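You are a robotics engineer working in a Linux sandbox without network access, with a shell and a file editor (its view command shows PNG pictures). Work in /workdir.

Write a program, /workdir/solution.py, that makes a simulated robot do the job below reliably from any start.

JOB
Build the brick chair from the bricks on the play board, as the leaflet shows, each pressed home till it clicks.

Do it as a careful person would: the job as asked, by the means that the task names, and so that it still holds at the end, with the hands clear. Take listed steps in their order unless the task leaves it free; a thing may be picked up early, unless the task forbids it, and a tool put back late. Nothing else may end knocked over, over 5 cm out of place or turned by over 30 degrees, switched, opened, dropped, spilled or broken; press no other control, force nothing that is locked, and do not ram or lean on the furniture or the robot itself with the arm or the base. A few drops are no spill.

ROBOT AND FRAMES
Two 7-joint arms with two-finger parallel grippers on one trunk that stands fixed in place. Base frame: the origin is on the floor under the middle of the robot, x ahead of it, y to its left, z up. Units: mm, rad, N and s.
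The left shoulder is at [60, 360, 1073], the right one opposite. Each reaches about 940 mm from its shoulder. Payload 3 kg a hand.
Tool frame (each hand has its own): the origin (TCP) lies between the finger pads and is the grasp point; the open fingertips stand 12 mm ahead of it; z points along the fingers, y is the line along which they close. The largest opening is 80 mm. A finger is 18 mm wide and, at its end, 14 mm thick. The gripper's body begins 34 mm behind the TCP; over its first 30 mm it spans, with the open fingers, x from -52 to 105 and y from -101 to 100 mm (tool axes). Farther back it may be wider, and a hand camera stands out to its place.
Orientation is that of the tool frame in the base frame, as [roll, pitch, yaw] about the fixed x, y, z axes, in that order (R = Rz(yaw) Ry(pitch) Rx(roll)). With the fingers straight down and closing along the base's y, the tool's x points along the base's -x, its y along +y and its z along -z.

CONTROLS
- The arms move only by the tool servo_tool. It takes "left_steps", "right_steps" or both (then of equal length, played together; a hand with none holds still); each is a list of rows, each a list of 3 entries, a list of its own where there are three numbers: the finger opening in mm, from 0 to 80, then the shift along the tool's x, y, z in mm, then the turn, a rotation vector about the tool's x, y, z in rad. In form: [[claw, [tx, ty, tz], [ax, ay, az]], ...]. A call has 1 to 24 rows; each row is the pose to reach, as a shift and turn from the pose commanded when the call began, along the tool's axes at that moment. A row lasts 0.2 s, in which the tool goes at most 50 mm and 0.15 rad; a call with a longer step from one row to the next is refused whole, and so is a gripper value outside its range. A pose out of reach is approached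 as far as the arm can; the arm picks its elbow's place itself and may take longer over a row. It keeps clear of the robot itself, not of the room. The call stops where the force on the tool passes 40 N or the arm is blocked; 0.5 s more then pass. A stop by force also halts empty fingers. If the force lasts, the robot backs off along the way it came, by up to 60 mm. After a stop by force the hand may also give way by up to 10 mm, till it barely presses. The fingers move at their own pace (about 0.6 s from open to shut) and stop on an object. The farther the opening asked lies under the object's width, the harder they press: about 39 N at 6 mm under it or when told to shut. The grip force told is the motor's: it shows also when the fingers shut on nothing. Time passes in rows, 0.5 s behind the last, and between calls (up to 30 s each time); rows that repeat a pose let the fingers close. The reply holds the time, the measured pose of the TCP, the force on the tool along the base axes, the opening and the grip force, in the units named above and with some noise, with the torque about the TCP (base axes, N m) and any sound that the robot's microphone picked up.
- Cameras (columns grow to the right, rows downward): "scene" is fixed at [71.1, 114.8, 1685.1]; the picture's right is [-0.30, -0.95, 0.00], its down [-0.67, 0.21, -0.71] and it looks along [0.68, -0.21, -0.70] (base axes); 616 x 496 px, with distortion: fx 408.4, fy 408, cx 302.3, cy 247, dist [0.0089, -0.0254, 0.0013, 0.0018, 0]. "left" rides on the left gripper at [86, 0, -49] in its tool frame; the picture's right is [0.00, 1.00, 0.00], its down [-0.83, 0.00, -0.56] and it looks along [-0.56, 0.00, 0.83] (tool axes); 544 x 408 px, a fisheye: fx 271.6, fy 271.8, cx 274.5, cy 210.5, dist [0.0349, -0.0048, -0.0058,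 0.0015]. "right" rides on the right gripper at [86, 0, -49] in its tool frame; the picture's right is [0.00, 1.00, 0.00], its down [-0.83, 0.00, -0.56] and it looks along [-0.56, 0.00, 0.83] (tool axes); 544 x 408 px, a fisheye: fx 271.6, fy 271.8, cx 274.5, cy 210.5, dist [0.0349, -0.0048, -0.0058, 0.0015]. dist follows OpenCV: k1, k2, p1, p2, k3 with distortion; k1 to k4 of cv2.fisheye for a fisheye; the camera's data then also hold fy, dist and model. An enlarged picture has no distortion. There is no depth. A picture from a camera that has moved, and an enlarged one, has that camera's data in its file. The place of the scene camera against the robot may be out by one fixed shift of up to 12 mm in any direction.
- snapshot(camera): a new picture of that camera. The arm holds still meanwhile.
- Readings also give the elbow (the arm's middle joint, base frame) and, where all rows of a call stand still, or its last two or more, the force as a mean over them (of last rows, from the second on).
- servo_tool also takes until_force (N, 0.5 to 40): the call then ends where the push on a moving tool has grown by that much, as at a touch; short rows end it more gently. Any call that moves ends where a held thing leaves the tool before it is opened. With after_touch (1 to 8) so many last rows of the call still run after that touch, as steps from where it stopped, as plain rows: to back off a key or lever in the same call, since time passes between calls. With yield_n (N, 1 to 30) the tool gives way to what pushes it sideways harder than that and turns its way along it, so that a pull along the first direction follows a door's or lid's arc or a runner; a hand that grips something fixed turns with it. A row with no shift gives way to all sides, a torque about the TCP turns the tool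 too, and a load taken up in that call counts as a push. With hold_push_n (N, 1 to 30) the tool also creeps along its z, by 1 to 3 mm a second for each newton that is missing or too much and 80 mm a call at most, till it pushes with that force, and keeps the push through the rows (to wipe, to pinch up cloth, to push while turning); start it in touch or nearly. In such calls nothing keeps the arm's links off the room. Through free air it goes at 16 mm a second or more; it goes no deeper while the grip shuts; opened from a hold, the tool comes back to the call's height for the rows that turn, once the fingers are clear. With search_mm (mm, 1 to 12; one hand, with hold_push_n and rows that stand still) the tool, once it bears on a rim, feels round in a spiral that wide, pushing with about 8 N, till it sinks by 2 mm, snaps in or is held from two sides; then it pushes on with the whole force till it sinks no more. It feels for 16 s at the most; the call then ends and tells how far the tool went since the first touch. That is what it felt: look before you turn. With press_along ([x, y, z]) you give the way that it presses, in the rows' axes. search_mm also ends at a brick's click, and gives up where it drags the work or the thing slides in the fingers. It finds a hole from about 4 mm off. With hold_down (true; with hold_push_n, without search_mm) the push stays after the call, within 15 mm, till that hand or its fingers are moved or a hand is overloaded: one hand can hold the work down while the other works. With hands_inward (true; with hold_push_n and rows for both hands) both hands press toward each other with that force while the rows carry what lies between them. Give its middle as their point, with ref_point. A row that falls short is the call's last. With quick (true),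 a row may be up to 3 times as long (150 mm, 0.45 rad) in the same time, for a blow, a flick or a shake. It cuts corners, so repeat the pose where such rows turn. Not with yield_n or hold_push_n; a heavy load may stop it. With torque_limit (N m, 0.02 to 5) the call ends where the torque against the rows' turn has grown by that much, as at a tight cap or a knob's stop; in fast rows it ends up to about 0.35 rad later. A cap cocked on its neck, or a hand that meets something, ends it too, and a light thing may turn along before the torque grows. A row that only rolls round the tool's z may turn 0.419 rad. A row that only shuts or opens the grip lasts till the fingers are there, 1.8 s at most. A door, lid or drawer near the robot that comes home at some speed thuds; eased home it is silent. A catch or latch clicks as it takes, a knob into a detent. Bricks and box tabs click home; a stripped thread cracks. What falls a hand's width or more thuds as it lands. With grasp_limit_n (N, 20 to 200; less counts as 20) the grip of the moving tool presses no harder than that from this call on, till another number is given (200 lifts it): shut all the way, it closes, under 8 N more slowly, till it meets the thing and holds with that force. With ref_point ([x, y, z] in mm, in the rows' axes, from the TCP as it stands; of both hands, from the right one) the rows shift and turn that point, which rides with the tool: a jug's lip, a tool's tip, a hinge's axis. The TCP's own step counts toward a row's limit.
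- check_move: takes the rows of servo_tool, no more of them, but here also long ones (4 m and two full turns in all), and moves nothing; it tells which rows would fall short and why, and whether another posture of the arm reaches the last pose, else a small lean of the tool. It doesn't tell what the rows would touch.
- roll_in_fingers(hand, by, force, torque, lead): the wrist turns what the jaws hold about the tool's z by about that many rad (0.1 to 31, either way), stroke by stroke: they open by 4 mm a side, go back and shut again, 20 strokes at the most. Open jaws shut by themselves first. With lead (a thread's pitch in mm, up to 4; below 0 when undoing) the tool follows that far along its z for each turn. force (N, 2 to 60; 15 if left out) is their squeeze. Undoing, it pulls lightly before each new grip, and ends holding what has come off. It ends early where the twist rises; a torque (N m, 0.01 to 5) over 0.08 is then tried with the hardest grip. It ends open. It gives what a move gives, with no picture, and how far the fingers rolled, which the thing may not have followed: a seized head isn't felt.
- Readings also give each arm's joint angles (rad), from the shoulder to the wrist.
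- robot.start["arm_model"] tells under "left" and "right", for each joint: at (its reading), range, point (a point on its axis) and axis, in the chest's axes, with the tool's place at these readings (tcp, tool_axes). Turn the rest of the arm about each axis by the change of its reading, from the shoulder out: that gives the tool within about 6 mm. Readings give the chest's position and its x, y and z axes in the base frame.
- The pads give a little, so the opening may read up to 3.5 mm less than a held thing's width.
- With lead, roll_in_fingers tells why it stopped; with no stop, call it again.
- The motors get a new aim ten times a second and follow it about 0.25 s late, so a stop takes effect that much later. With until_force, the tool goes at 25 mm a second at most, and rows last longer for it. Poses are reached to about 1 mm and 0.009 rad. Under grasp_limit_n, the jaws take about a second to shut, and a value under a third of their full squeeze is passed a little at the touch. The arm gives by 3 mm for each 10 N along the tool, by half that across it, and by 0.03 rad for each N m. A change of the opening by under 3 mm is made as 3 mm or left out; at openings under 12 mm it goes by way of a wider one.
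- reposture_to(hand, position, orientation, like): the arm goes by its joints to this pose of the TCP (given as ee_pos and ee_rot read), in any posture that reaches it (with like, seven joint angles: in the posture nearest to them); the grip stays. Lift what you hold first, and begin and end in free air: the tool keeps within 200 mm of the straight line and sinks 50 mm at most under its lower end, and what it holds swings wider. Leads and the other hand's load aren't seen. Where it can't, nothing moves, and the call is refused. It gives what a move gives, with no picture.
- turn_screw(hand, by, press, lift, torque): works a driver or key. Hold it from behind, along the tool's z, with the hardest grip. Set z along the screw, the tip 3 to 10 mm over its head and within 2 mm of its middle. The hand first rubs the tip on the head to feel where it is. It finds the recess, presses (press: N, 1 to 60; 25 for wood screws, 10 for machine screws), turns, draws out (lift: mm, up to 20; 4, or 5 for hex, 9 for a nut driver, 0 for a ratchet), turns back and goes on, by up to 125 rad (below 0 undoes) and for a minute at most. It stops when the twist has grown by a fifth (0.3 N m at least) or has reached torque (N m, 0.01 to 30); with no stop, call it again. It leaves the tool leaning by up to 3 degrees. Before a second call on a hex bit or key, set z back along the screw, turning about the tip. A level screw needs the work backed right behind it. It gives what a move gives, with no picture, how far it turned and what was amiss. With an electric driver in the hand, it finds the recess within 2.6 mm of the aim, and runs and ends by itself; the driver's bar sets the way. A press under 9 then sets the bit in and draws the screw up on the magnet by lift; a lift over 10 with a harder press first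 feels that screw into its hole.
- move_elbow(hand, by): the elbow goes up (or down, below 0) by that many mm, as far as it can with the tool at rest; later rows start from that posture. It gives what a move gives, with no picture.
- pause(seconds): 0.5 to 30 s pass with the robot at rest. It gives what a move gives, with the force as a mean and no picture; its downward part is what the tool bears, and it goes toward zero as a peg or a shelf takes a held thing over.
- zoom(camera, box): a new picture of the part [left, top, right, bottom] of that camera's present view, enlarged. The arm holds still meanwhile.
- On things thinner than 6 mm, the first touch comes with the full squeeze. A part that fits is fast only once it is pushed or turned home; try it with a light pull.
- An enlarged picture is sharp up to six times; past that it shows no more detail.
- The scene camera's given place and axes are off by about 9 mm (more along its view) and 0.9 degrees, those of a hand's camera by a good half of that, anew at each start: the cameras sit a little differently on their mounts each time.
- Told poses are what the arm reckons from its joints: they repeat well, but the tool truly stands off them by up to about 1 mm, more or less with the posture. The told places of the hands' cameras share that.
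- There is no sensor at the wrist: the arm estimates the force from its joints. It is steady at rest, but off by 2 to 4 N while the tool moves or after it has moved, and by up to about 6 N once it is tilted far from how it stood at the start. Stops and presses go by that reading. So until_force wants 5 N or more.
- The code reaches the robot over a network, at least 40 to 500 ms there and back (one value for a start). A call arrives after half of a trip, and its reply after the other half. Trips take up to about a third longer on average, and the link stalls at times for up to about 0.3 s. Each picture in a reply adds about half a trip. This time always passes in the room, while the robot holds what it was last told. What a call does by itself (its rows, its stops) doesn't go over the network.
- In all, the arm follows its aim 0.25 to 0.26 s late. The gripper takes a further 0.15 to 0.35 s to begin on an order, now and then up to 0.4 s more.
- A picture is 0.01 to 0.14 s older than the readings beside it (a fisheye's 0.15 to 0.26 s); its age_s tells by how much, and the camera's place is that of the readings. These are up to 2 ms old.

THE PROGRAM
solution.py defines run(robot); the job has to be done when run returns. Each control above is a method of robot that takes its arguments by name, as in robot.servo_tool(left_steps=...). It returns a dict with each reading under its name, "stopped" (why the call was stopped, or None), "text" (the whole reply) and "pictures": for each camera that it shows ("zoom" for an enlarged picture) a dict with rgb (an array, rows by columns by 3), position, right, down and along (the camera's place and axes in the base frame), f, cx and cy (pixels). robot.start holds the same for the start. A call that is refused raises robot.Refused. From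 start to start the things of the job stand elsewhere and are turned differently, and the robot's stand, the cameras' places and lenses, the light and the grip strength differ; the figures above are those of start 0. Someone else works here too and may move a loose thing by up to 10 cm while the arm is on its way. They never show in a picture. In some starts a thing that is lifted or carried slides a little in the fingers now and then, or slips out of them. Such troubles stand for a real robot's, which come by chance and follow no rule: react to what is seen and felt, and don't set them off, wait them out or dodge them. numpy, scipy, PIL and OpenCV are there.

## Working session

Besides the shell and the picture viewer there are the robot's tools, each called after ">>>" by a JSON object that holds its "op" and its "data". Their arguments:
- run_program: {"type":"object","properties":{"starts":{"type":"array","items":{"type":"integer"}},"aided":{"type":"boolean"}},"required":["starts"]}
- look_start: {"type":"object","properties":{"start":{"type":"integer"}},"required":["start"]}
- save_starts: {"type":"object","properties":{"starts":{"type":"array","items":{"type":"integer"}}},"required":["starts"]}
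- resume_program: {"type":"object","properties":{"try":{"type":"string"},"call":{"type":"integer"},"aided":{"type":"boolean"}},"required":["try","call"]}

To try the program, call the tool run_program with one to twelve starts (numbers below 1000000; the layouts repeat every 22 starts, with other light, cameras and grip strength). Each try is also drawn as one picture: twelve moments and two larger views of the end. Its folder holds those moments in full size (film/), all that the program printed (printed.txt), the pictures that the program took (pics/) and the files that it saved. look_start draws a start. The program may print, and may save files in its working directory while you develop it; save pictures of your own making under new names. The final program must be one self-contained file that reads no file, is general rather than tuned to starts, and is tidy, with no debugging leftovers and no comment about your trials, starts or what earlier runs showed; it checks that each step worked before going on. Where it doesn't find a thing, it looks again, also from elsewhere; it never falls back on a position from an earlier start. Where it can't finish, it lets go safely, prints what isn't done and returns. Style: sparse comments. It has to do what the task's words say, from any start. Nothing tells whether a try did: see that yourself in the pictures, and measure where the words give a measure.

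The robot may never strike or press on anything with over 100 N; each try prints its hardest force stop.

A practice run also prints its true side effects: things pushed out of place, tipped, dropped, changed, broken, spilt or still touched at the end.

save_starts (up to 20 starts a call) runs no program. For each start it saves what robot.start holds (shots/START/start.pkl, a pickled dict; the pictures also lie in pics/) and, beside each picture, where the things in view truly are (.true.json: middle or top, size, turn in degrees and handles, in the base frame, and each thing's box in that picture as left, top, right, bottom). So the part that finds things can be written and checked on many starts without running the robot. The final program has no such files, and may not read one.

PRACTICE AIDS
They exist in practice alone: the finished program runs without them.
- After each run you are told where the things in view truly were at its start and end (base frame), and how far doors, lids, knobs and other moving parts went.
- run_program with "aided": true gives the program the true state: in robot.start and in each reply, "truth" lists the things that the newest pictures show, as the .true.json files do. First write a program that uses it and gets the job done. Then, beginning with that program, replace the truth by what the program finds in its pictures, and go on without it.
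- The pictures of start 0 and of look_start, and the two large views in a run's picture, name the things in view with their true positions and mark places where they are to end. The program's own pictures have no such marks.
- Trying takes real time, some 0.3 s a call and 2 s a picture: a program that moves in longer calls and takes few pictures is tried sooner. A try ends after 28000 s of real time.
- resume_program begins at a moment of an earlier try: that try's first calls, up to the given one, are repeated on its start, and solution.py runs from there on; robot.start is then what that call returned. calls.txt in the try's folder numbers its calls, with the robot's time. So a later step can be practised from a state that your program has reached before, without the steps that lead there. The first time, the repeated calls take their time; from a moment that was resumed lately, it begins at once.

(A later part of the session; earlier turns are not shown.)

```bash
cd /workdir/dev; cat p5_plan.py
```

```text
# ---------------------------------------------------------------- planning

WIDTH = 2 * half_size(LEG)[1]
HOVER = 50.0
# Gripper's body, camera, and wrist, for y >= 0 in the tool frame.
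BODY = np.array([[[-52, -1, -75], [40, 101, -34]], [[40, -1, -95], [108, 50, -34]],
                 [[-60, -1, -120], [60, 104, -75]], [[-75, -1, -290], [75, 75, -120]]], float)
FOREARM, FOREARM_RADIUS = np.array([[0, -60, 0], [300, 60, 0]], float), 78.0
UNDERSIDE = np.vstack([surface(box, 25) * [1, s, 1] for box in BODY[:2] for s in (1, -1)])

Grasp = namedtuple("Grasp", "cost arm piece tool opening direct")


def cheapest(options):
    return min((option for option in options if option), key=lambda option: option[0], default=None)


def finger_boxes(opening):
    y = opening / 2
    return np.array([[[-9.5, y, -10], [9.5, y + 14, TIP]], [[-10.5, y + 3, -19], [10.5, y + 20, -10]],
                     [[-11, y + 9, -34], [11, y + 24, -19]]])


class Space:
    """Tells how much room an arm has among the given pieces and the scene's other things."""

    def __init__(self, scene, pieces):
        self.scene, self.points = scene, skins(pieces)

    def room(self, arm, tool, opening, load=None):
        back, forearm = inv(tool), arm.forearm(tool)
        boxes = np.concatenate([finger_boxes(opening), BODY]).transpose(1, 0, 2)
        under = apply(tool, UNDERSIDE)
        room = (under[:, 2] - self.scene.ground(under, 20)).min() - 4
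        for points, radius, margins in ((self.points, 170, [0.5] * 3 + [3] * 4), (self.scene.clutter, 380, 9)):
            high = apply(inv(forearm), points[points[:, 2] > forearm[2, 3] - 120])
            room = min(room, box_distance(high, FOREARM).min(initial=1e6) - FOREARM_RADIUS)
            near = apply(back, points[norm(points - tool[:3, 3]) < radius])
            if len(near) and room > -15:
                mirrored = np.c_[near[:, 0], np.abs(near[:, 1]), near[:, 2]]
                room = min(room, (box_distance(mirrored[:, None], boxes) - margins).min())
                if load:
                    room = min(room, box_distance(apply(inv(load.T), near), bounds(load.kind)).min() - np.min(margins))
        return room


def apart(points, pieces):
    """Least distance, seen from above, between points and pieces."""
    return min(box_distance(apply(inv(T), points)[:, :2], bounds(kind)[:, :2]).min(initial=1e6) for kind, T in pieces)


def neighbours(scene, pieces, within, skip=None):
    """The loose pieces near the given ones, the nearest first."""
    gaps = [(apart(skins([(p.kind, p.T)]), pieces), p) for p in scene.loose if p is not skip]
    return [p for gap, p in sorted(gaps, key=lambda g: g[0]) if gap < within]


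@lru_cache(None)
def grasp_table(kind):
    """Tool poses in a piece's frame, their costs, and which of them can press the piece home."""
    end = half_size(kind)[0] - 14
    rows = []
    for turn, lean, roll, skew, offset in itertools.product(
            symmetries(kind), (0, 0.15, -0.15, 0.3, -0.3, 0.45, -0.45, 0.6, -0.6, 0.75, -0.75),
            (0, 0.15, -0.15, 0.28, -0.28), (0, 0.3, -0.3), (0, end / 2, -end / 2, end, -end) if end > 9 else (0,)):
        lift = 6.5 - 4 * abs(lean) if kind.height > PLATE else 0.3
        anchor = pose((offset, 0, lift + 5 * np.cos(lean) + 9 * abs(np.sin(lean))), (0, 0, skew))
        tool = turn @ anchor @ pose(turn=(roll, 0, 0)) @ pose(turn=(0, lean, 0)) @ DOWN @ pose((0, 0, 5 - TIP))
        cost = 30 * abs(lean) + 110 * abs(roll) + 130 * abs(skew) + 0.45 * abs(offset)
        rows.append((tool, cost, not (roll or skew or offset) and abs(lean) < 0.35))
    # A square brick that has tumbled is taken by its middle, leaning as far towards its studs as can be.
    for turn, lean in itertools.product(symmetries(kind) * (kind.nx == 2), np.arange(0.85, 2 * np.pi - 0.85, 0.08)):
        tool = turn @ pose((0, 0, kind.height / 2), (0, lean, 0)) @ DOWN @ pose((0, 0, -TIP))
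        rows.append((tool, 90 * abs(wrap(lean)) - 30, False))
    return tuple(np.array(column) for column in zip(*rows))


def fit_fingers(scene, piece, tool):
    """The tool centred on the piece and kept off what is under it, with the width to span; None if it would not hold."""
    body = surface(bounds(piece.kind, False), 3)
    column = np.vstack([apply(raised(piece.T, -drop), body) for drop in (0, 6, 12)])
    for _ in range(2):
        local = apply(inv(tool), column)
        span = local[(np.abs(local[:, 0]) < 12) & (local[:, 2] < TIP + 1), 1]
        if not len(span):
            return None
        tool, width = tool @ pose((0, (span.min() + span.max()) / 2, 0)), np.ptp(span)
        tips = apply(tool, [(x, s * (width / 2 + y), TIP) for x in (-9, 9) for s in (1, -1) for y in (0, 9, 19)])
        floor = scene.ground(tips, 2) + 0.3
        if skins([(piece.kind, piece.T)])[:, 2].min() > scene.board[2, 3] + 4:
            floor = np.maximum(floor, scene.support(tips, piece) + 1.5)
        tool = raised(tool, max(0, (floor - tips[:, 2]).max()))
    local = apply(inv(tool) @ piece.T, body)
    local = local[np.abs(local[:, 0]) < 9]
    for side in (1, -1):
        face = local[side * local[:, 1] > (side * local[:, 1]).max(initial=0) - 3.5]
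        if TIP - face[:, 2].min(initial=99) < (6.5 if piece.kind.height > PLATE else 3):
            return None
    return tool, width


def grasps(scene, arm, piece, space, direct=False):
    """Grasps that the arm has room and reach for, roughly the cheapest first."""
    local, cost, plain = grasp_table(piece.kind)
    tools = piece.T @ local
    spare = arm.prospect(tools)
    twist = arm.twist(tools)[1]
    cost = cost + 20 * norm(lean_of(tools)) + 0.5 * np.maximum(25 - spare, 0)
    cost = cost + 2 * twist ** 2 + 1.5 * np.abs(twist - arm.twist(arm.tool)[1])
    usable = (spare > 5) & (norm(lean_of(tools)) < 0.8) & (plain | (not direct))
    for k in [k for k in np.argsort(cost) if usable[k]][:500]:
        if space.room(arm, raised(tools[k], 5), WIDTH + 6) < 0:
            continue
        tool, width = fit_fingers(scene, piece, tools[k]) or (None, 99)
        for slack in (7, 3):
            opening = width + 2 * slack
            room = min(space.room(arm, T, opening) for T in descent(tool)) if opening < 80 else -1
            if room > 0:
                yield Grasp(cost[k] + 7 - slack + 3 * max(4 - room, 0), arm, piece, tool, opening, direct)
                break


def any_grasp(scene, arms, piece, pieces=None, direct=False):
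    space = Space(scene, scene.pieces(piece) if pieces is None else pieces)
    return cheapest(g for arm in arms for g in itertools.islice(grasps(scene, arm, piece, space, direct), 4))


def hindrances(scene, grasp, tools):
    """The loose pieces that are in the hand's way at these poses."""
    return [p for p in scene.loose if p is not grasp.piece and min(
        Space(scene, [(p.kind, p.T)]).room(grasp.arm, tool, grasp.opening) for tool in tools) <= 0]


def descent(tool):
    return [raised(tool, z) for z in (40, 20, 0)]


def low_hand(scene, tools, opening):
    """Points on the hand, at these poses, that are low enough to meet a brick on the board."""
    points = np.vstack([surface(box, 12) * [1, side, 1] for box in (*finger_boxes(opening), *BODY) for side in (1, -1)])
    points = np.vstack([apply(tool, points) for tool in tools])
    return points[points[:, 2] < scene.board[2, 3] + 32]


def seatings(scene, arm, held, space, index):
    """Ways (cost, slot) in which the arm can press a held piece on as that part of the chair."""
    found = []
    for turn in symmetries(held.kind):
        slot = CHAIR[index][1] @ turn
        tool = scene.base.T @ slot @ inv(held.T)
        spare = min(arm.prospect(tool), arm.reach(raised(tool, HOVER)))
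        room = space.room(arm, tool, WIDTH + 3) if spare > 10 else -1
        if room > 0:
            found.append((0.3 * max(50 - spare, 0) + 2 * arm.twist(tool)[1] ** 2 + 3 * max(1.5 - room, 0), slot))
    return sorted(found, key=lambda f: f[0])


def direct_grasp(scene, arms, piece, index, site):
    """The best grasp that can go on to press the piece on as that part of the chair, among the site's pieces."""
    space, site = Space(scene, scene.pieces(piece, index)), Space(scene, site)
    return cheapest(grasp._replace(cost=grasp.cost + cost) for arm in arms
                    for grasp in itertools.islice(grasps(scene, arm, piece, space, True), 6)
                    for cost, _ in seatings(scene, arm, Piece(piece.kind, inv(grasp.tool) @ piece.T), site, index))


def urgent(scene, arms, piece):
    """Whether a piece had better be moved before the chair's next part goes on."""
    now, then = (placed(CHAIR[:n], scene.base.T) for n in (scene.built, scene.built + 1))
    for direct in (True, False):
        if any_grasp(scene, arms, piece, then, direct):
            return False
        if any_grasp(scene, arms, piece, now, direct) or scene.built > LEGS and not piece.laid:
            return True
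    return False


def free_spot(scene, arm, arms, held, keep_out):
    """A pose on the board, off the points to keep out of, where the arm can lay the held piece to be taken again."""
    index = max(k for k, part in enumerate(CHAIR) if part[0] is held.kind)
    space, site = Space(scene, scene.pieces()), placed(CHAIR[:index], scene.base.T)
    centres = grid(scene.board, scene.half - 25, 15).reshape(-1, 3)
    spots = np.array([flat(c, yaw) for c in centres for yaw in np.arange(12) * np.pi / 6])
    feet = spots[:, None, :3, 3] + studs(held.kind) @ spots[:, :3, :2].transpose(0, 2, 1)
    gaps = cKDTree(np.vstack([space.points, scene.clutter, *keep_out])[:, :2]).query(feet[..., :2])[0].min(1) - 10
    tools = spots @ inv(held.T)
    spare = arm.prospect(tools)
    upright = np.max([a.reach(spots @ turn @ raised(DOWN, 15)) for a in arms for turn in symmetries(BEAM)], axis=0)
    order = np.argsort(norm(tools[:, :3, 3] - arm.tool[:3, 3]) + 3 * np.maximum(40 - np.minimum(spare, upright), 0)
                       + 25 * np.abs(arm.twist(tools)[1] - arm.twist(arm.tool)[1]))
    order = order[(spare[order] > 8) & (scene.inset(feet[order]).min(1) > 15)]
    wishes = [(lambda p: direct_grasp(scene, arms, p, index, site), 15, (23, 12)),
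              (lambda p: any_grasp(scene, arms, p, direct=True), 15, (23, 12)), (lambda p: True, -np.inf, (5,))]
    for handy, reach, distances in wishes[int(latitude(scene, arms, scene.base.T) < 0):]:
        for distance in distances:
            for k in order[(gaps[order] > distance) & (upright[order] > reach)][:250]:
                if space.room(arm, tools[k], WIDTH + 10) > 0 and handy(Piece(held.kind, spots[k])):
                    return spots[k]


def way_to_lay(scene, arm, arms, held, keep_out):
    """A free spot for the held piece, and the slant that the hand can take out of it there; None if there is none."""
    for slant in np.unique(np.minimum(tilt_of(DOWN @ held.T), (0.85, 0.7, 0.55, 0.42, 0.3, 0.15)))[::-1]:
        spot = free_spot(scene, arm, arms, between_pads(held, slant), keep_out)
        if spot is not None:
            return spot, slant


def latitude(scene, arms, base):
    """Millimetres to spare for the chair at that pose: on the board, and in one arm's reach for the parts to come."""
    slots = np.array([raised(base @ slot, 15) for _, slot in CHAIR[scene.built:]])
    spare = max(np.max([arm.reach(slots @ turn @ DOWN) for turn in symmetries(BEAM)], axis=0).min() for arm in arms)
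    return min(scene.inset(apply(base, corners(bounds(BASE)))).min() + 7, spare - 14)


def drawn(tool, shift):
    return [shifted(tool, t * shift + 3 * UP) for t in np.linspace(0, 1, 2 + int(norm(shift) / 50))]


def fingertip_hold(scene, arms, piece, points, shift=0 * UP):
    """The best pose in which shut fingers bear on a piece at one of these points of it, and can go on by a shift."""
    there = Space(scene, scene.pieces(piece))
    here = Space(scene, scene.pieces()) if piece is scene.base else there
    found = []
    for point, arm, lean, yaw in itertools.product(points, arms, (0, 0.2, 0.4, 0.6, 0.7, 0.8), np.arange(12) * np.pi / 6):
        top = apply(piece.T, point)
        tool = downward(top, yaw + yaw_of(piece.T), lean * unit(np.cross(top - arm.shoulder, UP)))
        tips = apply(tool, corners(np.array([[-8, -12, TIP], [8, 12, TIP]])))
        tool = shifted(tool, top - np.average(tips, 0, np.exp(tips[:, 2].min() - tips[:, 2])))
        start, *way = drawn(tool, shift)
        if (min(arm.prospect(tool), arm.reach(way[-1])) > 8 and here.room(arm, start, 0) > 0
                and all(there.room(arm, T, 0) > 0 for T in way)):
            cost = 40 * lean + 2 * arm.twist(tool)[1] ** 2 + 0.3 * max(40 - arm.reach(tool), 0)
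            found.append(Grasp(cost + 0.4 * norm(point - points[0]), arm, piece, tool, 0, False))
    return cheapest(found)


def top_points(kind):
    """Points on the studs that fingertips can bear on: the middle one first."""
    x, y = (kind.nx - 2) * PITCH / 2, (kind.ny - 2) * PITCH / 2
    return np.array([(*xy, kind.height + STUD_H) for xy in dict.fromkeys([(0, 0), *itertools.product((x, -x), (y, -y))])])


def drawing_points(scene, piece):
    """Where fingertips bear on a piece to draw it along: on its high side if it leans."""
    if tumbled(piece.T):
        points = apply(piece.T, skin(piece.kind))
        return [apply(inv(piece.T), points[points[:, 2] > points[:, 2].max() - 1.5].mean(0))]
    if piece is not scene.base or scene.built == 1:
        return top_points(piece.kind) + 8 * unit(piece.T[2, :3] * [1, 1, 0]) * (tilt_of(piece.T) > 0.06)
    centre = apply(piece.T, 200 * UP)
    return [(scene.support(centre) - piece.T[2, 3]) * UP]


def slides(scene, piece, fixed):
    """Straight slides (shift, poses passed, loose pieces in the way) for a piece, the least trouble first."""
    inset, level = scene.inset(piece.T[:3, 3]), tilt_of(piece.T) < 0.06
    beside = level and skins([(piece.kind, piece.T)])[:, 2].min() < scene.board[2, 3] - 5
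    walls = np.vstack([skins([(p.kind, p.T) for p in fixed]), scene.clutter[scene.clutter[:, 2] < piece.T[2, 3] + 50]])
    found = []
    for a, distance in itertools.product(np.arange(16) * np.pi / 8, (15, 30, 50, 75, 100, 125, 150, 175, 200, 240)):
        shift = distance * scene.board[:3, :3] @ [np.cos(a), np.sin(a), 0]
        swept = [(piece.kind, shifted(piece.T, t * shift)) for t in np.linspace(8 / distance, 1, distance // 20 + 2)]
        end = piece.T[:3, 3] + shift
        gain = scene.inset(end) - inset
        if not beside:
            swept.append((piece.kind, flat(np.r_[end[:2], scene.board[2, 3]], yaw_of(piece.T))))
        if (abs(gain) < 3 if beside else gain > min(25 - inset, 0 if level else 20)) and apart(walls, swept) > 2:
            found.append((shift, swept, neighbours(scene, swept, 3, piece)))
    return sorted(found, key=lambda f: norm(f[0]) + 100 * len(f[2]))


def route(scene, arm, goal, load=None):
    """Rows from the arm's pose to the goal that keep clear of everything, as low as can be."""
    space, opening = Space(scene, scene.pieces()), max(arm.gap, arm.opening)
    need = min(10, space.room(arm, arm.aim, opening, load) - 1, space.room(arm, goal, opening, load) - 1)

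    def over(T, z):
        T = raised(T, z - T[2, 3])
        inward = unit((arm.shoulder - T[:3, 3]) * [1, 1, 0])
        return shifted(T, inward * np.clip(1.3 * (3 - arm.reach(T)), 0, 80))

    low = max(arm.aim[2, 3], goal[2, 3])
    middle_way = downward(arm.shoulder + [450, -arm.sign * 200, 0], 0)
    ways = [[goal]] + [[over(T, low + rise) for T in (arm.aim, *via, goal)] + [goal]
                       for via in ((), (middle_way,)) for rise in (0, 25, 50, 90, 140, 200, 280)]
    for waypoints in ways:
        poses = arm.path(waypoints, 22 if load else 40)
        if (arm.reach(np.array(poses)).min() > min(0, arm.reach(arm.aim) - 1)
                and all(space.room(arm, T, opening, load) >= need for T in poses) and arm.can_do(poses)):
            return poses
    arm.shunned.append(goal)
    raise Trouble(f"the {arm.side} hand finds no free way")


def between_pads(held, most=np.pi):
    """A held piece once the pads have squared it up, with at most so much slant."""
    slant = np.clip(np.arctan2(-held.T[0, 2], -held.T[2, 2]), -most, most)
    T = pose(middle(held.kind, held.T) * [1, 0, 1], (0, slant, 0)) @ DOWN
    return Piece(held.kind, T @ pose((0, 0, -held.kind.height / 2)))


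def firm(held):
    """Whether a piece sits between the pads so that it can be pressed on."""
    top = apply(held.T, held.kind.height * UP)
    return abs(top[0]) < 8 and top[2] < TIP - 3 and held.T[2, 2] < -0.9
```

```bash
cd /workdir/dev; sed -n 1,330p p6_build.py
```

```text
# ---------------------------------------------------------------- building

# Rounded edges make a held piece look farther from the camera than it is.
HELD_BIAS = -0.2


def next_try(touches, on_studs, misses):
    """The likeliest offset at which a piece slips over its studs, from where and how high it has touched down so far."""
    spots = grid(np.eye(4), (2, 2), 0.1).reshape(-1, 3)
    chance = np.exp(-norm(spots * [1, 1.3, 0]) ** 2)
    for touch, weight in [(t, 4 if t[2] < on_studs - 0.45 else -0.9) for t in touches] + [(t, -0.4) for t in misses]:
        chance *= 1 + weight * np.exp(-4 * norm((spots - touch)[:, :2]) ** 2)
    return spots[chance.argmax()]


class Builder:
    def __init__(self, robot):
        self.arms = [Arm(robot, side) for side in ("left", "right")]
        self.arm, self.scene = self.arms[0], None
        self.held, self.to_press, self.keep_out = None, False, ()
        self.unsure_at = None
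        self.rng = np.random.default_rng(0)

    # ---- moving about

    def travel(self, goal):
        arm = self.arm
        arm.aim = arm.tool
        stopped = arm.play(route(self.scene, arm, goal, self.held) + [goal])
        self.check_hold()
        if stopped:
            arm.shunned.append(goal)
            raise Trouble(f"the {arm.side} hand was stopped on its way: {stopped}")

    def rise(self, height=HOVER):
        self.arm.move(raised(self.arm.tool, height), step=15)

    def rise_clear(self):
        """Lifts the fingers, and what they hold, above the chair."""
        top = skins(self.scene.pieces())[:, 2].max()
        self.rise(max(top + 45 - self.arm.tool[2, 3], 0))

    def park(self):
        arm = self.arm
        try:
            self.travel(arm.parking)
        except Trouble:
            self.rise(max(arm.shoulder[2] - arm.tool[2, 3], 0))
            arm.reposture(arm.parking)

    def use(self, arm):
        if arm is not self.arm:
            self.park()
            self.arm = arm

    def check_hold(self):
        if self.held and self.arm.gap < WIDTH - 8:
            name, self.held, self.unsure_at = self.held.kind.name, None, self.arm.tool[:3, 3]
            raise Trouble(f"the {name} is no longer between the fingers")

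    # ---- looking

    def survey(self):
        """Finds the base plate, the board and whatever stands around it."""
        for arm in self.arms:
            arm.calibrate()
            arm.move(raised(arm.tool, max(arm.shoulder[2] + 80 - arm.tool[2, 3], 0)), arm.parking)
        base, stations = None, []
        for spots in (((370, 190), (620, 190)), ((500, 400), (560, -60)), ((660, 300), (300, 380))):
            for arm in self.arms:
                for ahead, inward in spots:
                    station = downward(arm.shoulder + [ahead, -arm.sign * inward, 65], 0)
                    arm.move(station)
                    if not arm.calibrated:
                        arm.calibrate()
                    views = []
                    for step in ((-40, 0, 0), (0, 40 * arm.sign, 0), (0, 0, 0)):
                        arm.move(shifted(station, step))
                        views.insert(0, arm.view())
                    stations.append((arm, views))
                    for guess in base_guesses(views[0]):
                        if base is None:
                            base = confirm_base(arm.view(apply(guess, corners(bounds(BASE))), 20), guess)
                arm.move(arm.parking)
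            if base is not None:
                break
        else:
            raise Trouble("the green base plate is nowhere to be seen")
        showing = [(arm, views[0]) for arm, views in stations if views[0].clear(skins([(BASE, base)])).mean() > 0.7]
        for arm in self.arms:
            whites = [white_near(view, base) for a, view in showing if a is arm]
            arm.gains = 1 / np.median([w / w.mean() for w in whites] or [np.ones(3)], axis=0)
        self.scene = Scene(base, *board_outline([view for _, view in showing], base))
        points = []
        for _, views in stations:
            height = views[0].eye[2]
            points.append(stereo_points(views, height - 1 / np.linspace(1 / (height - base[2, 3] + 40), 1 / 100, 70)))
        self.scene.set_clutter(np.vstack(points))

    def look_at(self, point, height, spin=0.0):
        """Brings a camera over a point of the table; tells whether that worked."""
        arm = self.arm if self.held else min(self.arms, key=lambda a: norm(point - a.shoulder) - 90 * (a is self.arm))
        out = (point - arm.shoulder) * [1, 1, 0]
        space = Space(self.scene, self.scene.pieces())
        for back in range(50, 350, 40):
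            place = np.r_[point[:2], self.scene.board[2, 3] + height] - back * unit(out)
            tool = downward(place, np.arctan2(out[1], out[0]) + spin)
            if arm.prospect(tool) > 25 and space.room(arm, tool, 80, self.held) > 20:
                self.use(arm)
                arm.opening = arm.opening if self.held else 80
                self.travel(tool)
                return True
        return False

    def search(self):
        """Looks over the table, from one place after another, till the chair and every piece are accounted for."""
        scene, chair_seen = self.scene, False
        places = [(apply(scene.board, (*(scene.half * xy), 0)), height, margin) for xy, height, margin in (
            [((x, 0), 250, 70) for x in (-0.55, 0.55)] +
            [((x, y), 190, 150) for x, y in ((0.8, 0.7), (0.8, -0.8), (0, -0.9), (-0.8, -0.8), (-0.8, 0.7), (0, 0.7))])]
        if self.unsure_at is not None:
            places.insert(0, (self.unsure_at, 200, 110))
        self.rise_clear()
        for point, height, margin in places:
            if not self.look_at(point, height + self.rng.uniform(0, 30), self.rng.uniform(-0.4, 0.4)):
                continue
            view = self.arm.view()
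            if not chair_seen and view.clear(skins([(BASE, scene.base.T)])).mean() > 0.6:
                chair_seen = self.locate(scene.base) or self.find_chair(view)
            for piece in list(scene.loose):
                others = scene.pieces(piece) + self.in_hand(view)
                share = colour_share(view, alone(piece.kind), piece.T, scene.white(view), others)
                if share is not None and share < 0.25:
                    scene.loose.remove(piece)
            for colour in ("yellow", "orange", "red", "brown") * (not self.held):
                self.add_pieces(view, colour, margin)
            if chair_seen and not self.held:
                self.add_unpressed()
            if chair_seen and (self.held or not scene.missing()):
                break
        if not chair_seen:
            self.unsure_at = scene.base.T[:3, 3]
            raise Trouble("the chair is not to be seen")
        self.unsure_at = None

    def add_pieces(self, view, colour, margin):
        scene, tried = self.scene, []
        while len(tried) < 8 and any(kind.colour == colour for kind in scene.missing()):
            fresh = [p for p in scene.sightings(view, colour, margin) if all(norm(p.mean(0) - t) > 12 for t in tried)]
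            if not fresh:
                break
            tried.append(fresh[0].mean(0))
            piece = scene.identify(self.arm.view(fresh[0], 30), colour, fresh[0])
            if piece:
                scene.add(piece)

    def add_unpressed(self):
        """Looks for a missing piece on top of its own studs, where its colour may not stand out."""
        scene = self.scene
        kind, slot = scene.next_part()
        piece = Piece(kind, raised(slot, STUD_H))
        if kind in scene.missing() and self.locate(piece) and not any(
                overlap((kind, piece.T), other) for other in scene.pieces()):
            scene.add(piece)

    def find_chair(self, view):
        """Seeks the base plate, with all that is on it, wherever the whole picture shows green."""
        scene = self.scene
        cells = grid(raised(scene.board, PLATE), scene.half + 70)
        rgb, seen = look_down(view, cells)
        green = ndimage.binary_closing(seen & has_colour(rgb, "green"), np.ones((25, 25)))
        for patch in patches(green, 4, 150)[:2]:
            centre = np.r_[cells[patch].mean(0)[:2], scene.board[2, 3]]
            close = self.arm.view(apply(flat(centre, 0), [(-90, -90, 0), (90, 90, 0), (-90, 90, 90), (90, -90, 90)]))
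            poses = [flat(centre, yaw_of(scene.base.T) + a) for a in np.arange(0, 2 * np.pi, 0.025)]
            T, score = fit_body(close, scene.parts(scene.base), poses, 55, self.in_hand(close))
            if score > 0.44 and (colour_share(close, scene.parts(scene.base), T) or 0) > 0.5:
                scene.base.T = T
                return True
        return False

    def in_hand(self, view):
        return [(self.held.kind, view.tool @ self.held.T)] if self.held else []

    def locate(self, piece):
        """Measures anew where a loose piece or the chair stands; returns the picture if it was still there."""
        scene, parts = self.scene, self.scene.parts(piece)
        self.arm.call("pause", seconds=0.5)
        view = self.arm.view(skins(placed(parts, piece.T)), 14)
        others = scene.pieces(piece) + self.in_hand(view)
        for window, spins in ((10, [0]), (24, np.arange(-0.3, 0.31, 0.03))):
            T, score = fit_body(view, parts, [piece.T @ flat((0, 0, 0), a) for a in sorted(spins, key=abs)], window, others)
            share = colour_share(view, parts, T, others=others)
            if score > (0.44 if piece is scene.base else 0.6) and (share is None or share > 0.4):
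                piece.T = T
                return view
        self.unsure_at = piece.T[:3, 3]
        if piece in scene.loose:
            scene.loose.remove(piece)

    def measure_held(self):
        """Measures how the piece sits between the fingers."""
        arm, held = self.arm, self.held
        arm.call("pause", seconds=0.5)
        self.check_hold()
        view = arm.view(skins([(held.kind, arm.tool @ held.T)]), 12)
        for window, swings in ((4, [0]), (20, np.arange(-0.6, 0.61, 0.03))):
            poses = [view.tool @ pose(turn=(0, a, 0)) @ held.T for a in sorted(swings, key=abs)]
            T, score = fit_body(view, alone(held.kind), poses, window, doubt=(9, 9, 9, 0.01, 0.2, 0.01))
            if score > 0.58:
                held.T = inv(view.tool) @ T
                return True
        return False

    def take_aim(self, slot):
        """The tool's pose that seats the held piece, from a close look at the studs that are to take it."""
        scene, held = self.scene, self.held
        box = bounds(held.kind, False) * [1, 1, 0] + [[-24, -24, -5.5], [24, 24, STUD_H + 1]]
        view = self.arm.view(apply(scene.base.T @ slot, corners(box)), 0)
        others = scene.pieces(scene.base) + self.in_hand(view)
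        points, tangents = visible_edges(view, scene.parts(scene.base), scene.base.T, others)
        near = box_distance(apply(inv(slot), points), box) < 0
        prior = (scene.base.T, (0.6, 0.6, 0.1, 0.001, 0.001, 0.004))
        T, score = fit_edges([(view, points[near], tangents[near])], scene.base.T, 0.8, prior)
        return aside((T if score > 0.45 else scene.base.T) @ slot @ inv(held.T), (HELD_BIAS, 0, 0))

    def astray(self, view, index):
        """How far a part of the chair is seen to be off its place, in all and sideways; zeros if that cannot be seen."""
        kind, expected = placed(CHAIR, self.scene.base.T)[index]
        others = self.scene.pieces()
        T, score = fit_body(view, alone(kind), [expected], 4, others[:index] + others[index + 1:])
        off = (apply(T, corners(bounds(kind))) - apply(expected, corners(bounds(kind)))) * (score > 0.55)
        return norm(off).max(), norm(off[:, :2].mean(0))

    # ---- handling

    def approach(self, grasp, plan):
        """Brings the fingers just over a piece; plan(arms) gives a fresh grasp once it has been seen from close by."""
        arm, piece = grasp.arm, grasp.piece
        self.use(arm)
        for _ in range(3):
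            hover = raised(grasp.tool, HOVER)
            arm.opening = max(grasp.opening, 50)
            self.travel(hover)
            if not self.locate(piece):
                raise Trouble(f"the {piece.kind.name} is not where it was seen")
            grasp = plan([arm])
            if grasp is None:
                raise Trouble(f"the {piece.kind.name} lies less handy than it seemed")
            if norm(raised(grasp.tool, HOVER)[:3, 3] - hover[:3, 3]) < 25:
                break
        arm.opening = grasp.opening
        self.travel(raised(grasp.tool, 30))
        arm.settle(raised(grasp.tool, 30), within=1.0, tries=1)
        return grasp

    def pick(self, grasp, plan, keep_out=()):
        grasp = self.approach(grasp, plan)
        arm, piece = grasp.arm, grasp.piece
        arm.move(raised(arm.aim, -30), step=5, until_force=9)
        if norm(arm.tool[:3, 3] - grasp.tool[:3, 3]) < 3.5:
            arm.open_to(0)
        if not arm.opening == 0 or abs(arm.gap - WIDTH) > 4:
            arm.shunned.append(grasp.tool)
            self.let_go(grasp.opening)
            self.unsure_at = piece.T[:3, 3]
            raise Trouble(f"the fingers did not get round the {piece.kind.name}")
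        self.scene.loose.remove(piece)
        self.held, self.keep_out = between_pads(Piece(piece.kind, inv(arm.tool) @ piece.T)), keep_out
        self.to_press = grasp.direct
        if not self.scene.in_place(piece) or self.lift_off():
            self.rise(40)
            self.to_press &= self.measure_held()

    def let_go(self, opening):
        self.arm.open_to(opening)
        self.held = None
        self.rise()

    def lay_down(self):
        arm, scene, held = self.arm, self.scene, self.held
        way = way_to_lay(scene, arm, self.arms, held, self.keep_out)
        if not way:
            self.keep_out, self.unsure_at = (), scene.base.T[:3, 3]
            raise Trouble("there is no free spot for the " + held.kind.name)
        spot, slant = way

        def over_spot(height):
            tool = spot @ inv(between_pads(held, slant).T)
            return raised(tool, spot[2, 3] + height - skins([(held.kind, tool @ held.T)])[:, 2].min())

        self.travel(over_spot(35))
        self.measure_held()
        arm.move(over_spot(15), step=10)
        self.check_hold()
        arm.move(over_spot(-1.5), step=3, until_force=6)
        self.check_hold()
        piece = Piece(held.kind, spot, laid=True)
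        scene.loose.append(piece)
        self.let_go(arm.gap + 10)
        self.locate(piece)

    def mount(self):
        """Presses the held piece on as the chair's next part."""
        arm, scene, held = self.arm, self.scene, self.held
        slot, height, misses = None, 28, []
        for attempt in range(10):
            ways = [way for _, way in seatings(scene, arm, held, Space(scene, scene.pieces()), scene.built)]
            if not ways or not firm(held) or latitude(scene, self.arms, scene.base.T) < -4:
                break
            slot = ways[0] if slot is None else min(ways, key=lambda way: norm(way - slot).sum())
            self.travel(raised(scene.base.T @ slot @ inv(held.T), height))
            if not self.measure_held():
                break
            if not self.locate(scene.base):
                raise Trouble("the chair is not where it was seen")
            if norm((arm.tool @ held.T - raised(scene.base.T @ slot, height))[:3, 3]) > 8 or not firm(held):
                continue
            clicks, goal = arm.clicks, self.take_aim(slot)
            left = self.press_home(goal, misses, leeway=0.5 * (attempt + 1))
            scene.base.T = shifted(scene.base.T, ((arm.tool - goal) @ held.T)[:3, 3] * [1, 1, 0])
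            if arm.clicks > clicks:
                return self.finish_part(left < 1.5)
            if not self.lift_off():
                return
            height = 16
        self.to_press = False
```

```bash
cd /workdir/dev; sed -n 331,600p p6_build.py; cat dbg.py tumble.py
```

```text
    def lift_off(self):
        """Lifts the held piece off the studs. Where it has caught and the chair comes along, finishes the part instead."""
        arm, scene = self.arm, self.scene
        start, standing, height = arm.tool, scene.base.T, scene.next_part()[1][2, 3]
        arm.move(raised(start, 12), step=2)
        self.measure_held()
        if self.locate(scene.base) and scene.next_part()[1][2, 3] < height + 4:
            return True
        scene.base.T = standing
        if not arm.move(raised(start, -8), step=2, until_force=10):
            raise Trouble("the chair is not where it was seen")
        self.unsure_at = None
        self.finish_part(False)
        return False

    def bear_down(self, done):
        """Presses ever harder, till done(force) or till the force is more than a brick takes."""
        arm = self.arm
        idle = min(arm.force[2], 3)
        for _ in range(9):
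            force = arm.force[2] - idle
            if done(force) or force > 27.5 or arm.move(raised(arm.aim, -2.7)):
                break

    def press_home(self, goal, misses, leeway):
        """Sets the held piece on the studs and presses it home; returns how many mm it is left above its place.

        Gives up after a few touches, as each may shift the chair, and adds them to the misses;
        or at once where the piece touches down more than leeway mm above the studs.
        """
        arm, point, clicks = self.arm, self.held.T[:3, 3], self.arm.clicks

        def offset():
            self.check_hold()
            return (apply(arm.tool, point) - apply(goal, point)) @ flat((0, 0, 0), yaw_of(goal))[:3, :3]

        def press():
            """Tells whether the piece sank; one that stands on top of the studs is not forced."""
            standing = max(offset()[2] - 0.3, STUD_H - 1.1)
            self.bear_down(lambda force: offset()[2] < (1.5 if arm.clicks > clicks else -1.3)
                           or force > 13 and offset()[2] > standing)
            return offset()[2] <= standing

        touches, on_studs = [], STUD_H - 0.1
        arm.move(raised(goal, 6.5), step=6, until_force=10)
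        for _ in range(4):
            arm.settle(aside(goal, next_try(touches, on_studs, misses) + 6.5 * UP), point, tries=2)
            above = arm.aim
            arm.move(raised(above, 2 - offset()[2]))
            touch = offset()
            if touch[2] > STUD_H + leeway:
                break
            touches.append(touch)
            if touch[2] >= on_studs - 0.45:
                on_studs = max(on_studs, touch[2])
            elif press():
                break
            else:
                goal, on_studs = aside(goal, (offset() - touch) * [1, 1, 0]), touch[2]
            arm.move(above)
        misses += touches
        return offset()[2]

    def tap(self, point):
        """Presses on a point of the chair with the shut fingertips; tells whether something clicked."""
        arm, scene, clicks = self.arm, self.scene, self.arm.clicks
        hold = fingertip_hold(scene, [arm], scene.base, [point])
        if hold:
            arm.opening = 0
            self.travel(raised(hold.tool, 20))
            arm.move(raised(hold.tool, -3), step=2, until_force=6)
            self.bear_down(lambda _: arm.clicks > clicks)
            self.rise()
            arm.open_to(60)
        return arm.clicks > clicks

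    def finish_part(self, clicked):
        """Lets go of a part that sits on its studs, and sees to it that it is home."""
        arm, scene, index = self.arm, self.scene, self.scene.built
        kind, slot = CHAIR[index]
        arm.move(arm.tool)
        scene.built += 1
        self.let_go(WIDTH + 4)
        for point in [*apply(slot, top_points(kind)), None]:
            view = self.locate(scene.base)
            off, sideways = self.astray(view, index) if view else (0, 0)
            if clicked and off < 2.5 or point is None and 0 < off < 1.5:
                return
            if not view or off > 7 or sideways > 1.5 or point is None:
                break
            clicked = self.tap(point)
        scene.built, self.unsure_at = index, scene.base.T[:3, 3]
        raise Trouble(f"the {kind.name} is not home")

    def slide(self, piece, good, fixed=()):
        """Draws a piece or the chair along under the fingertips, to the handiest pose that good(pose, removed) accepts.

        Clears the way first where that is needed; tells whether there was anything to do.
        """
        scene, stuck = self.scene, set()
        points = drawing_points(scene, piece)
        bare = scene.without([p for p in scene.loose if p not in (piece, *fixed)])
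        for shift, swept, blockers in slides(scene, piece, fixed) if fingertip_hold(bare, self.arms, piece, points) else ():
            def plan(arms, among=scene):
                return fingertip_hold(among, arms, piece, points, shift)

            if stuck & set(blockers) or not good(swept[-1][1], blockers):
                continue
            hold = plan(self.arms, scene.without(blockers)) or plan(self.arms, bare)
            if not hold:
                continue
            way = drawn(hold.tool, shift)
            blockers += hindrances(scene, hold, way)
            if not blockers:
                self.draw_along(self.approach(hold, plan), shift)
                return True
            keep_out = [skins(swept), low_hand(scene, way, 0)]
            if not stuck & set(blockers) and self.clear_away(blockers[0], keep_out, [*fixed, piece]):
                return True
            stuck.add(blockers[0])
        return False

    def draw_along(self, hold, shift):
        arm, piece = hold.arm, hold.piece
        arm.move(raised(arm.aim, -22), step=8)
        arm.move(raised(arm.aim, -16), step=2, until_force=6)
        down = (-UP @ arm.aim[:3, :3]).tolist()
        arm.move(shifted(arm.aim, shift), step=10, hold_push_n=8, press_along=down)
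        piece.T = shifted(piece.T, (arm.tool - hold.tool)[:3, 3] * [1, 1, 0])
        self.rise(15)
        arm.opening = 60
        self.rise()
        self.locate(piece)

    def clear_away(self, piece, keep_out=(), fixed=None):
        """Takes a step towards laying a piece where it is handy and out of the way; tells whether there is one."""
        scene, arms, fixed = self.scene, self.arms, fixed or [self.scene.base]

        def take(which, keep_out):
            def plan(arms):
                return any_grasp(scene, arms, which)
            grasp = plan(arms)
            if not grasp or keep_out and not way_to_lay(scene.without([which]), grasp.arm, arms, Piece(
                    which.kind, inv(grasp.tool) @ which.T), keep_out):
                return False
            self.pick(grasp, plan, keep_out)
            return True

        def make_room():
            grasp = any_grasp(scene.without([p for p in scene.loose if p not in fixed]), arms, piece)
            return grasp and any(take(p, [*keep_out, low_hand(scene, [grasp.tool], grasp.opening)])
                                 for p in hindrances(scene, grasp, descent(grasp.tool)))

        def handy(T, removed):
            grasp = any_grasp(scene.without([piece, *removed]), arms, Piece(piece.kind, T))
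            return grasp and grasp.cost < 40

        def graspable(chair):
            return any_grasp(scene.with_chair_at(chair), arms, piece)

        def touchable(chair):
            return fingertip_hold(scene.with_chair_at(chair), arms, piece, drawing_points(scene, piece))

        def move_chair(till):
            return len(fixed) == 1 and not till(scene.base.T) and till(raised(scene.base.T, -500)) and self.slide(
                scene.base, lambda T, _: latitude(scene, arms, T) > 8 and till(T), [piece])

        if graspable(scene.base.T):
            return take(piece, keep_out)
        return make_room() or self.slide(piece, handy, fixed) or move_chair(graspable) or move_chair(touchable)

    # ---- the job

    def fetch(self):
        """Takes the chair's next part, or first clears away what hinders that."""
        scene, index = self.scene, self.scene.built
        kind, slot = scene.next_part()
        loose = neighbours(scene, [(BASE, scene.base.T)], np.inf)
        wanted = [p for p in loose if scene.in_place(p)] or [p for p in loose if p.kind is kind]

        def plan(arms, piece):
            return direct_grasp(scene, arms, piece, index, scene.pieces(piece))

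        options = [g._replace(cost=g.cost + 10 * (g.arm is not self.arm) + 4 * k)
                   for k, g in enumerate(plan(self.arms, p) for p in wanted) if g]
        best = cheapest(options)
        others = [p for p in loose if not best or p is not best.piece]
        on_chair = [p for p in neighbours(scene, [(BASE, scene.base.T)], -2) if p in others]
        crowding = [p for p in neighbours(scene, [(kind, slot)], 20)
                    if not best and skins([(p.kind, p.T)])[:, 2].max() > slot[2, 3]]
        if any(map(self.clear_away, itertools.chain(on_chair, crowding, (p for p in others if urgent(scene, self.arms, p))))):
            return
        if best:
            return self.pick(best, lambda arms: plan(arms, best.piece))
        awkward = cheapest(any_grasp(scene, self.arms, p) for p in wanted)
        if not any(map(self.clear_away, [awkward.piece] if awkward else wanted)):
            self.unsure_at = wanted[0].T[:3, 3]
            raise Trouble(f"the {kind.name} cannot be moved")

    def advance(self):
        scene = self.scene
        if self.unsure_at is not None:
            self.search()
        elif self.held:
            self.mount() if self.to_press else self.lay_down()
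        elif not any(p.kind is CHAIR[scene.built][0] for p in scene.loose):
            self.search()
            if not any(p.kind is CHAIR[scene.built][0] for p in scene.loose):
                raise Trouble(f"no {CHAIR[scene.built][0].name} is to be seen")
        elif (spare := latitude(scene, self.arms, scene.base.T)) < 0:
            if not any(self.slide(scene.base, lambda T, _: latitude(scene, self.arms, T) > least)
                       for least in (12, min(spare + 25, 3))):
                self.unsure_at = scene.base.T[:3, 3]
                raise Trouble("the chair cannot be brought to a good place")
        else:
            self.fetch()

    def add_part(self):
        """Works till the chair has one more part."""
        built, troubles = self.scene.built, 0
        for _ in range(60):
            try:
                self.advance()
            except Trouble as trouble:
                troubles += 1
                if troubles > 11:
                    raise
                print("Trying again:", trouble)
            if self.scene.built > built or troubles in (4, 8):
                for arm in self.arms:
                    arm.shunned.clear()
            if self.scene.built > built:
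                return
        raise Trouble(f"the {CHAIR[built][0].name} would not go on")

    def stand_back(self):
        """Puts down what is held, and takes the hand away."""
        if self.held:
            with suppress(Trouble):
                self.lay_down()
        if self.held:
            self.arm.move(raised(self.arm.tool, self.scene.board[2, 3] - self.arm.tool[2, 3]), step=4, until_force=6)
            self.let_go(WIDTH + 10)
        if self.scene:
            self.park()


def run(robot):
    builder = Builder(robot)
    try:
        builder.survey()
        for _ in LEAFLET:
            builder.add_part()
        print("The chair is built.")
    except Trouble as trouble:
        left = CHAIR[builder.scene.built if builder.scene else 1:]
        print(f"Not done, as {trouble}. Still to go on:", ", ".join(kind.name for kind, _ in left))
    with suppress(Trouble):
        builder.stand_back()


import pickle as _pk, time as _tm, sys as _sys, traceback as _tb
np.set_printoptions(precision=2, suppress=True, linewidth=200)
_log = open('log.txt', 'w'); _views = []; _n = [0]; _truth = [None]; _t0 = _tm.process_time(); _w0 = _tm.time()
def say(*a): _log.write(' '.join(str(x) for x in a) + '\n'); _log.flush()
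_print = print
def print(*a): say('!!', *a); _print(*a)
def show(T): return f'{T[:3,3]} y{np.degrees(yaw_of(T)):.1f} t{np.degrees(T[:2,2])}'
_call0 = Arm.call
def _call(self, control, **k):
    t0 = self.aim
    if _tm.time() - _w0 > 4200 or _n[0] > 1800: raise SystemExit('guard')
    r = _call0(self, control, **k); _n[0] += 1
    if r.get('truth'): _truth[0] = r['truth']
    if control not in ('zoom', 'snapshot', 'pause', 'check_move') or control == 'check_move' and r.get(self.side + ' hand would fall short') or r.get('heard'):
        st = k.get(self.side + '_steps'); e = ''
        if st and control == 'servo_tool':
            d = t0 @ pose(st[-1][1], st[-1][2]); e = f'rows {len(st)} err {self.tool[:3,3]-d[:3,3]} {norm(turn_of(inv(d)@self.tool))*1000:.0f}'
            if len(st) > 5: e += f' tw {self.twist(self.tool)[1]:.2f} j7 {r[self.side + "_joint angles"][6]:.2f}'
            if _goal[0] is not None and _b[0].held: e += f' REL {(apply(self.tool, _b[0].held.T[:3,3]) - apply(_goal[0], _b[0].held.T[:3,3])) @ flat((0,0,0), yaw_of(_goal[0]))[:3,:3]} rot {np.round(1000*turn_of(inv(_goal[0])@self.tool))}'
        say(f"    #{_n[0]} {self.side[0]} {control[:5]} t{r.get('clock')} {self.tool[:3,3]} F{self.force} g{self.gap} {e}", {a: b for a, b in k.items() if 'steps' not in a} or '', r.get('heard') or '', (r['stopped'] or '')[:150], r['text'][:250] if control == 'check_move' else '', *[l[:200] for l in r['text'].split('\n') if 'short' in l or 'since' in l or 'reach' in l] if control != 'check_move' else '')
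    return r
Arm.call = _call
_view0 = Arm.view
def _view(self, points=None, margin=6.0):
    v = _view0(self, points, margin); v.n = _n[0]
    _views.append(dict(n=_n[0], side=self.side, jpg=cv2.imencode('.jpg', (v.rgb / self.gains + .5).astype('uint8'), [1, 97, cv2.IMWRITE_JPEG_SAMPLING_FACTOR, cv2.IMWRITE_JPEG_SAMPLING_FACTOR_444])[1], focal=v.focal, centre=v.centre, dist=v.dist, camera=v.camera, tool=v.tool, gap=v.gap, gains=self.gains, truth=_truth[0], state=_state()))
    return v
Arm.view = _view
_b = [None]; _goal = [None]
def _state():
    b = _b[0]
    if b is None or b.scene is None: return None
    s = b.scene
    return dict(base=s.base.T, board=s.board, half=s.half, built=s.built, loose=[(KINDS.index(p.kind), p.T) for p in s.loose], held=b.held and (KINDS.index(b.held.kind), b.held.T), clutter=s.clutter)
_fb = fit_body
def fit_body(view, parts, poses, window, *a, **k):
    T, s = _fb(view, parts, poses, window, *a, **k)
    say(f'   fit #{getattr(view,"n",0)} {_sys._getframe(1).f_code.co_name} {parts[0][0].name}+{len(parts)-1} w{window:.0f} s={s:.2f} {show(T)} d{T[:3,3]-poses[0][:3,3]}')
    return T, s
def _fmt(x):
    if isinstance(x, Grasp): return f'G({x.piece.kind.name} {show(x.piece.T)} {x.arm.side} cost {x.cost:.0f} open {x.opening:.0f} direct {x.direct} lean {np.degrees(lean_of(x.tool))[:2]} spare {x.arm.reach(x.tool):.0f})'
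    if isinstance(x, Piece): return f'{x.kind.name} {show(x.T)}'
    if isinstance(x, np.ndarray): return show(x) if x.shape == (4, 4) else str(x) if x.size < 5 else ''
    return str(x) if isinstance(x, (int, float, str)) else ''
def _wrap(name):
    f = getattr(Builder, name)
    def g(self, *a, **k):
        say(f'> {name} [built {self.scene and self.scene.built}, cpu {_tm.process_time()-_t0:.0f}]', *[_fmt(x) for x in a]); return f(self, *a, **k)
    setattr(Builder, name, g)
for _name in ('survey', 'search', 'pick', 'lay_down', 'mount', 'press_home', 'find_chair', 'slide', 'clear_away', 'lift_off', 'tap', 'finish_part', 'turn_over'):
    if hasattr(Builder, _name): _wrap(_name)
_ph = Builder.press_home
def _press(self, goal, *a, **k):
    _goal[0] = goal; n = _n[0]
    try: ok = _ph(self, goal, *a, **k); say('PRESS', self.scene.built, round(ok, 1), _n[0] - n); return ok
    finally: _goal[0] = None
Builder.press_home = _press
_ta = Builder.take_aim
def _aim(self, slot):
    g = _ta(self, slot); g0 = self.scene.base.T @ slot @ inv(self.held.T); say('   AIM', (inv(g0) @ g)[:3,3], f'{1000*turn_of(inv(g0)@g)[2]:.0f}'); return g
Builder.take_aim = _aim
_as = Builder.astray
def _astray(self, view, index): d = _as(self, view, index); say('ASTRAY', index, np.round(d, 1)); return d
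Builder.astray = _astray
import signal as _sg
def _alarm(*a): raise SystemExit('guard')
try: _sg.signal(_sg.SIGALRM, _alarm); _sg.alarm(4500)
except Exception as _e: say('no alarm', _e)
_bi = Builder.__init__
def _init(self, robot): _bi(self, robot); _b[0] = self
Builder.__init__ = _init
_run0 = globals().get('run')
def run(robot):
    try: _run0(robot) if _run0 else Builder(robot).build()
    except BaseException: say(_tb.format_exc()); raise
    finally: say('END built', _b[0].scene and _b[0].scene.built, 'cpu', round(_tm.process_time() - _t0), 'wall', round(_tm.time() - _w0)); _pk.dump(dict(views=_views, state=_state()), open('dump.pkl', 'wb'))


# practice harness: drops square bricks on purpose so that they tumble
_rng = np.random.default_rng(int(_tm.time() * 1000) % 99991)
def _tumble(self):
    h, arm, s = self.held, self.arm, self.scene
    sp = Space(s, s.pieces()); occ = cKDTree(sp.points[:, :2])
    cs = grid(s.board, s.half - 70, 20).reshape(-1, 3); cs = cs[np.argsort(-np.minimum(occ.query(cs[:, :2])[0], 50) + _rng.uniform(0, 12, len(cs)))]
    lean = _rng.uniform(1.0, 1.3); z = _rng.uniform(65, 100)
    for c in cs[:40]:
        a = np.arctan2(*(c - arm.shoulder)[1::-1]) + _rng.uniform(-.6, .6)
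        tool = flat(c + z * UP, a) @ pose(turn=(0, -lean, 0)) @ flat((0, 0, 0), np.pi) @ DOWN
        if arm.reach(tool) > 20 and sp.room(arm, tool, 50, h) > 8:
            try: self.travel(tool)
            except Trouble:
                if not self.held: return
                continue
            say('> TUMBLE', h.kind.name, round(lean, 2), round(z))
            arm.open_to(60); self.held, self.unsure_at = None, c
            return
def _run0(robot):
    b = Builder(robot); b.survey(); b.search(); s = b.scene
    for kind in (LEG, POST, POST, LEG):
        todo = 1 + (_rng.random() < 0.5)
        for _ in range(16):
            if _n[0] > 900: break
            try:
                t = [p for p in s.loose if tumbled(p.T)]
                if b.unsure_at is not None: b.search()
                elif b.held:
                    if todo: todo -= 1; _tumble(b)
                    if b.held: b.lay_down()
                elif s.missing(): b.search()
                elif t: b.clear_away(t[0])
                elif todo: b.clear_away(cheapest(any_grasp(s, b.arms, p) for p in s.loose if p.kind is kind).piece)
                else: say('> ALL UPRIGHT'); break
            except Trouble as e: print('Trying again:', e)
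    b.stand_back()
```

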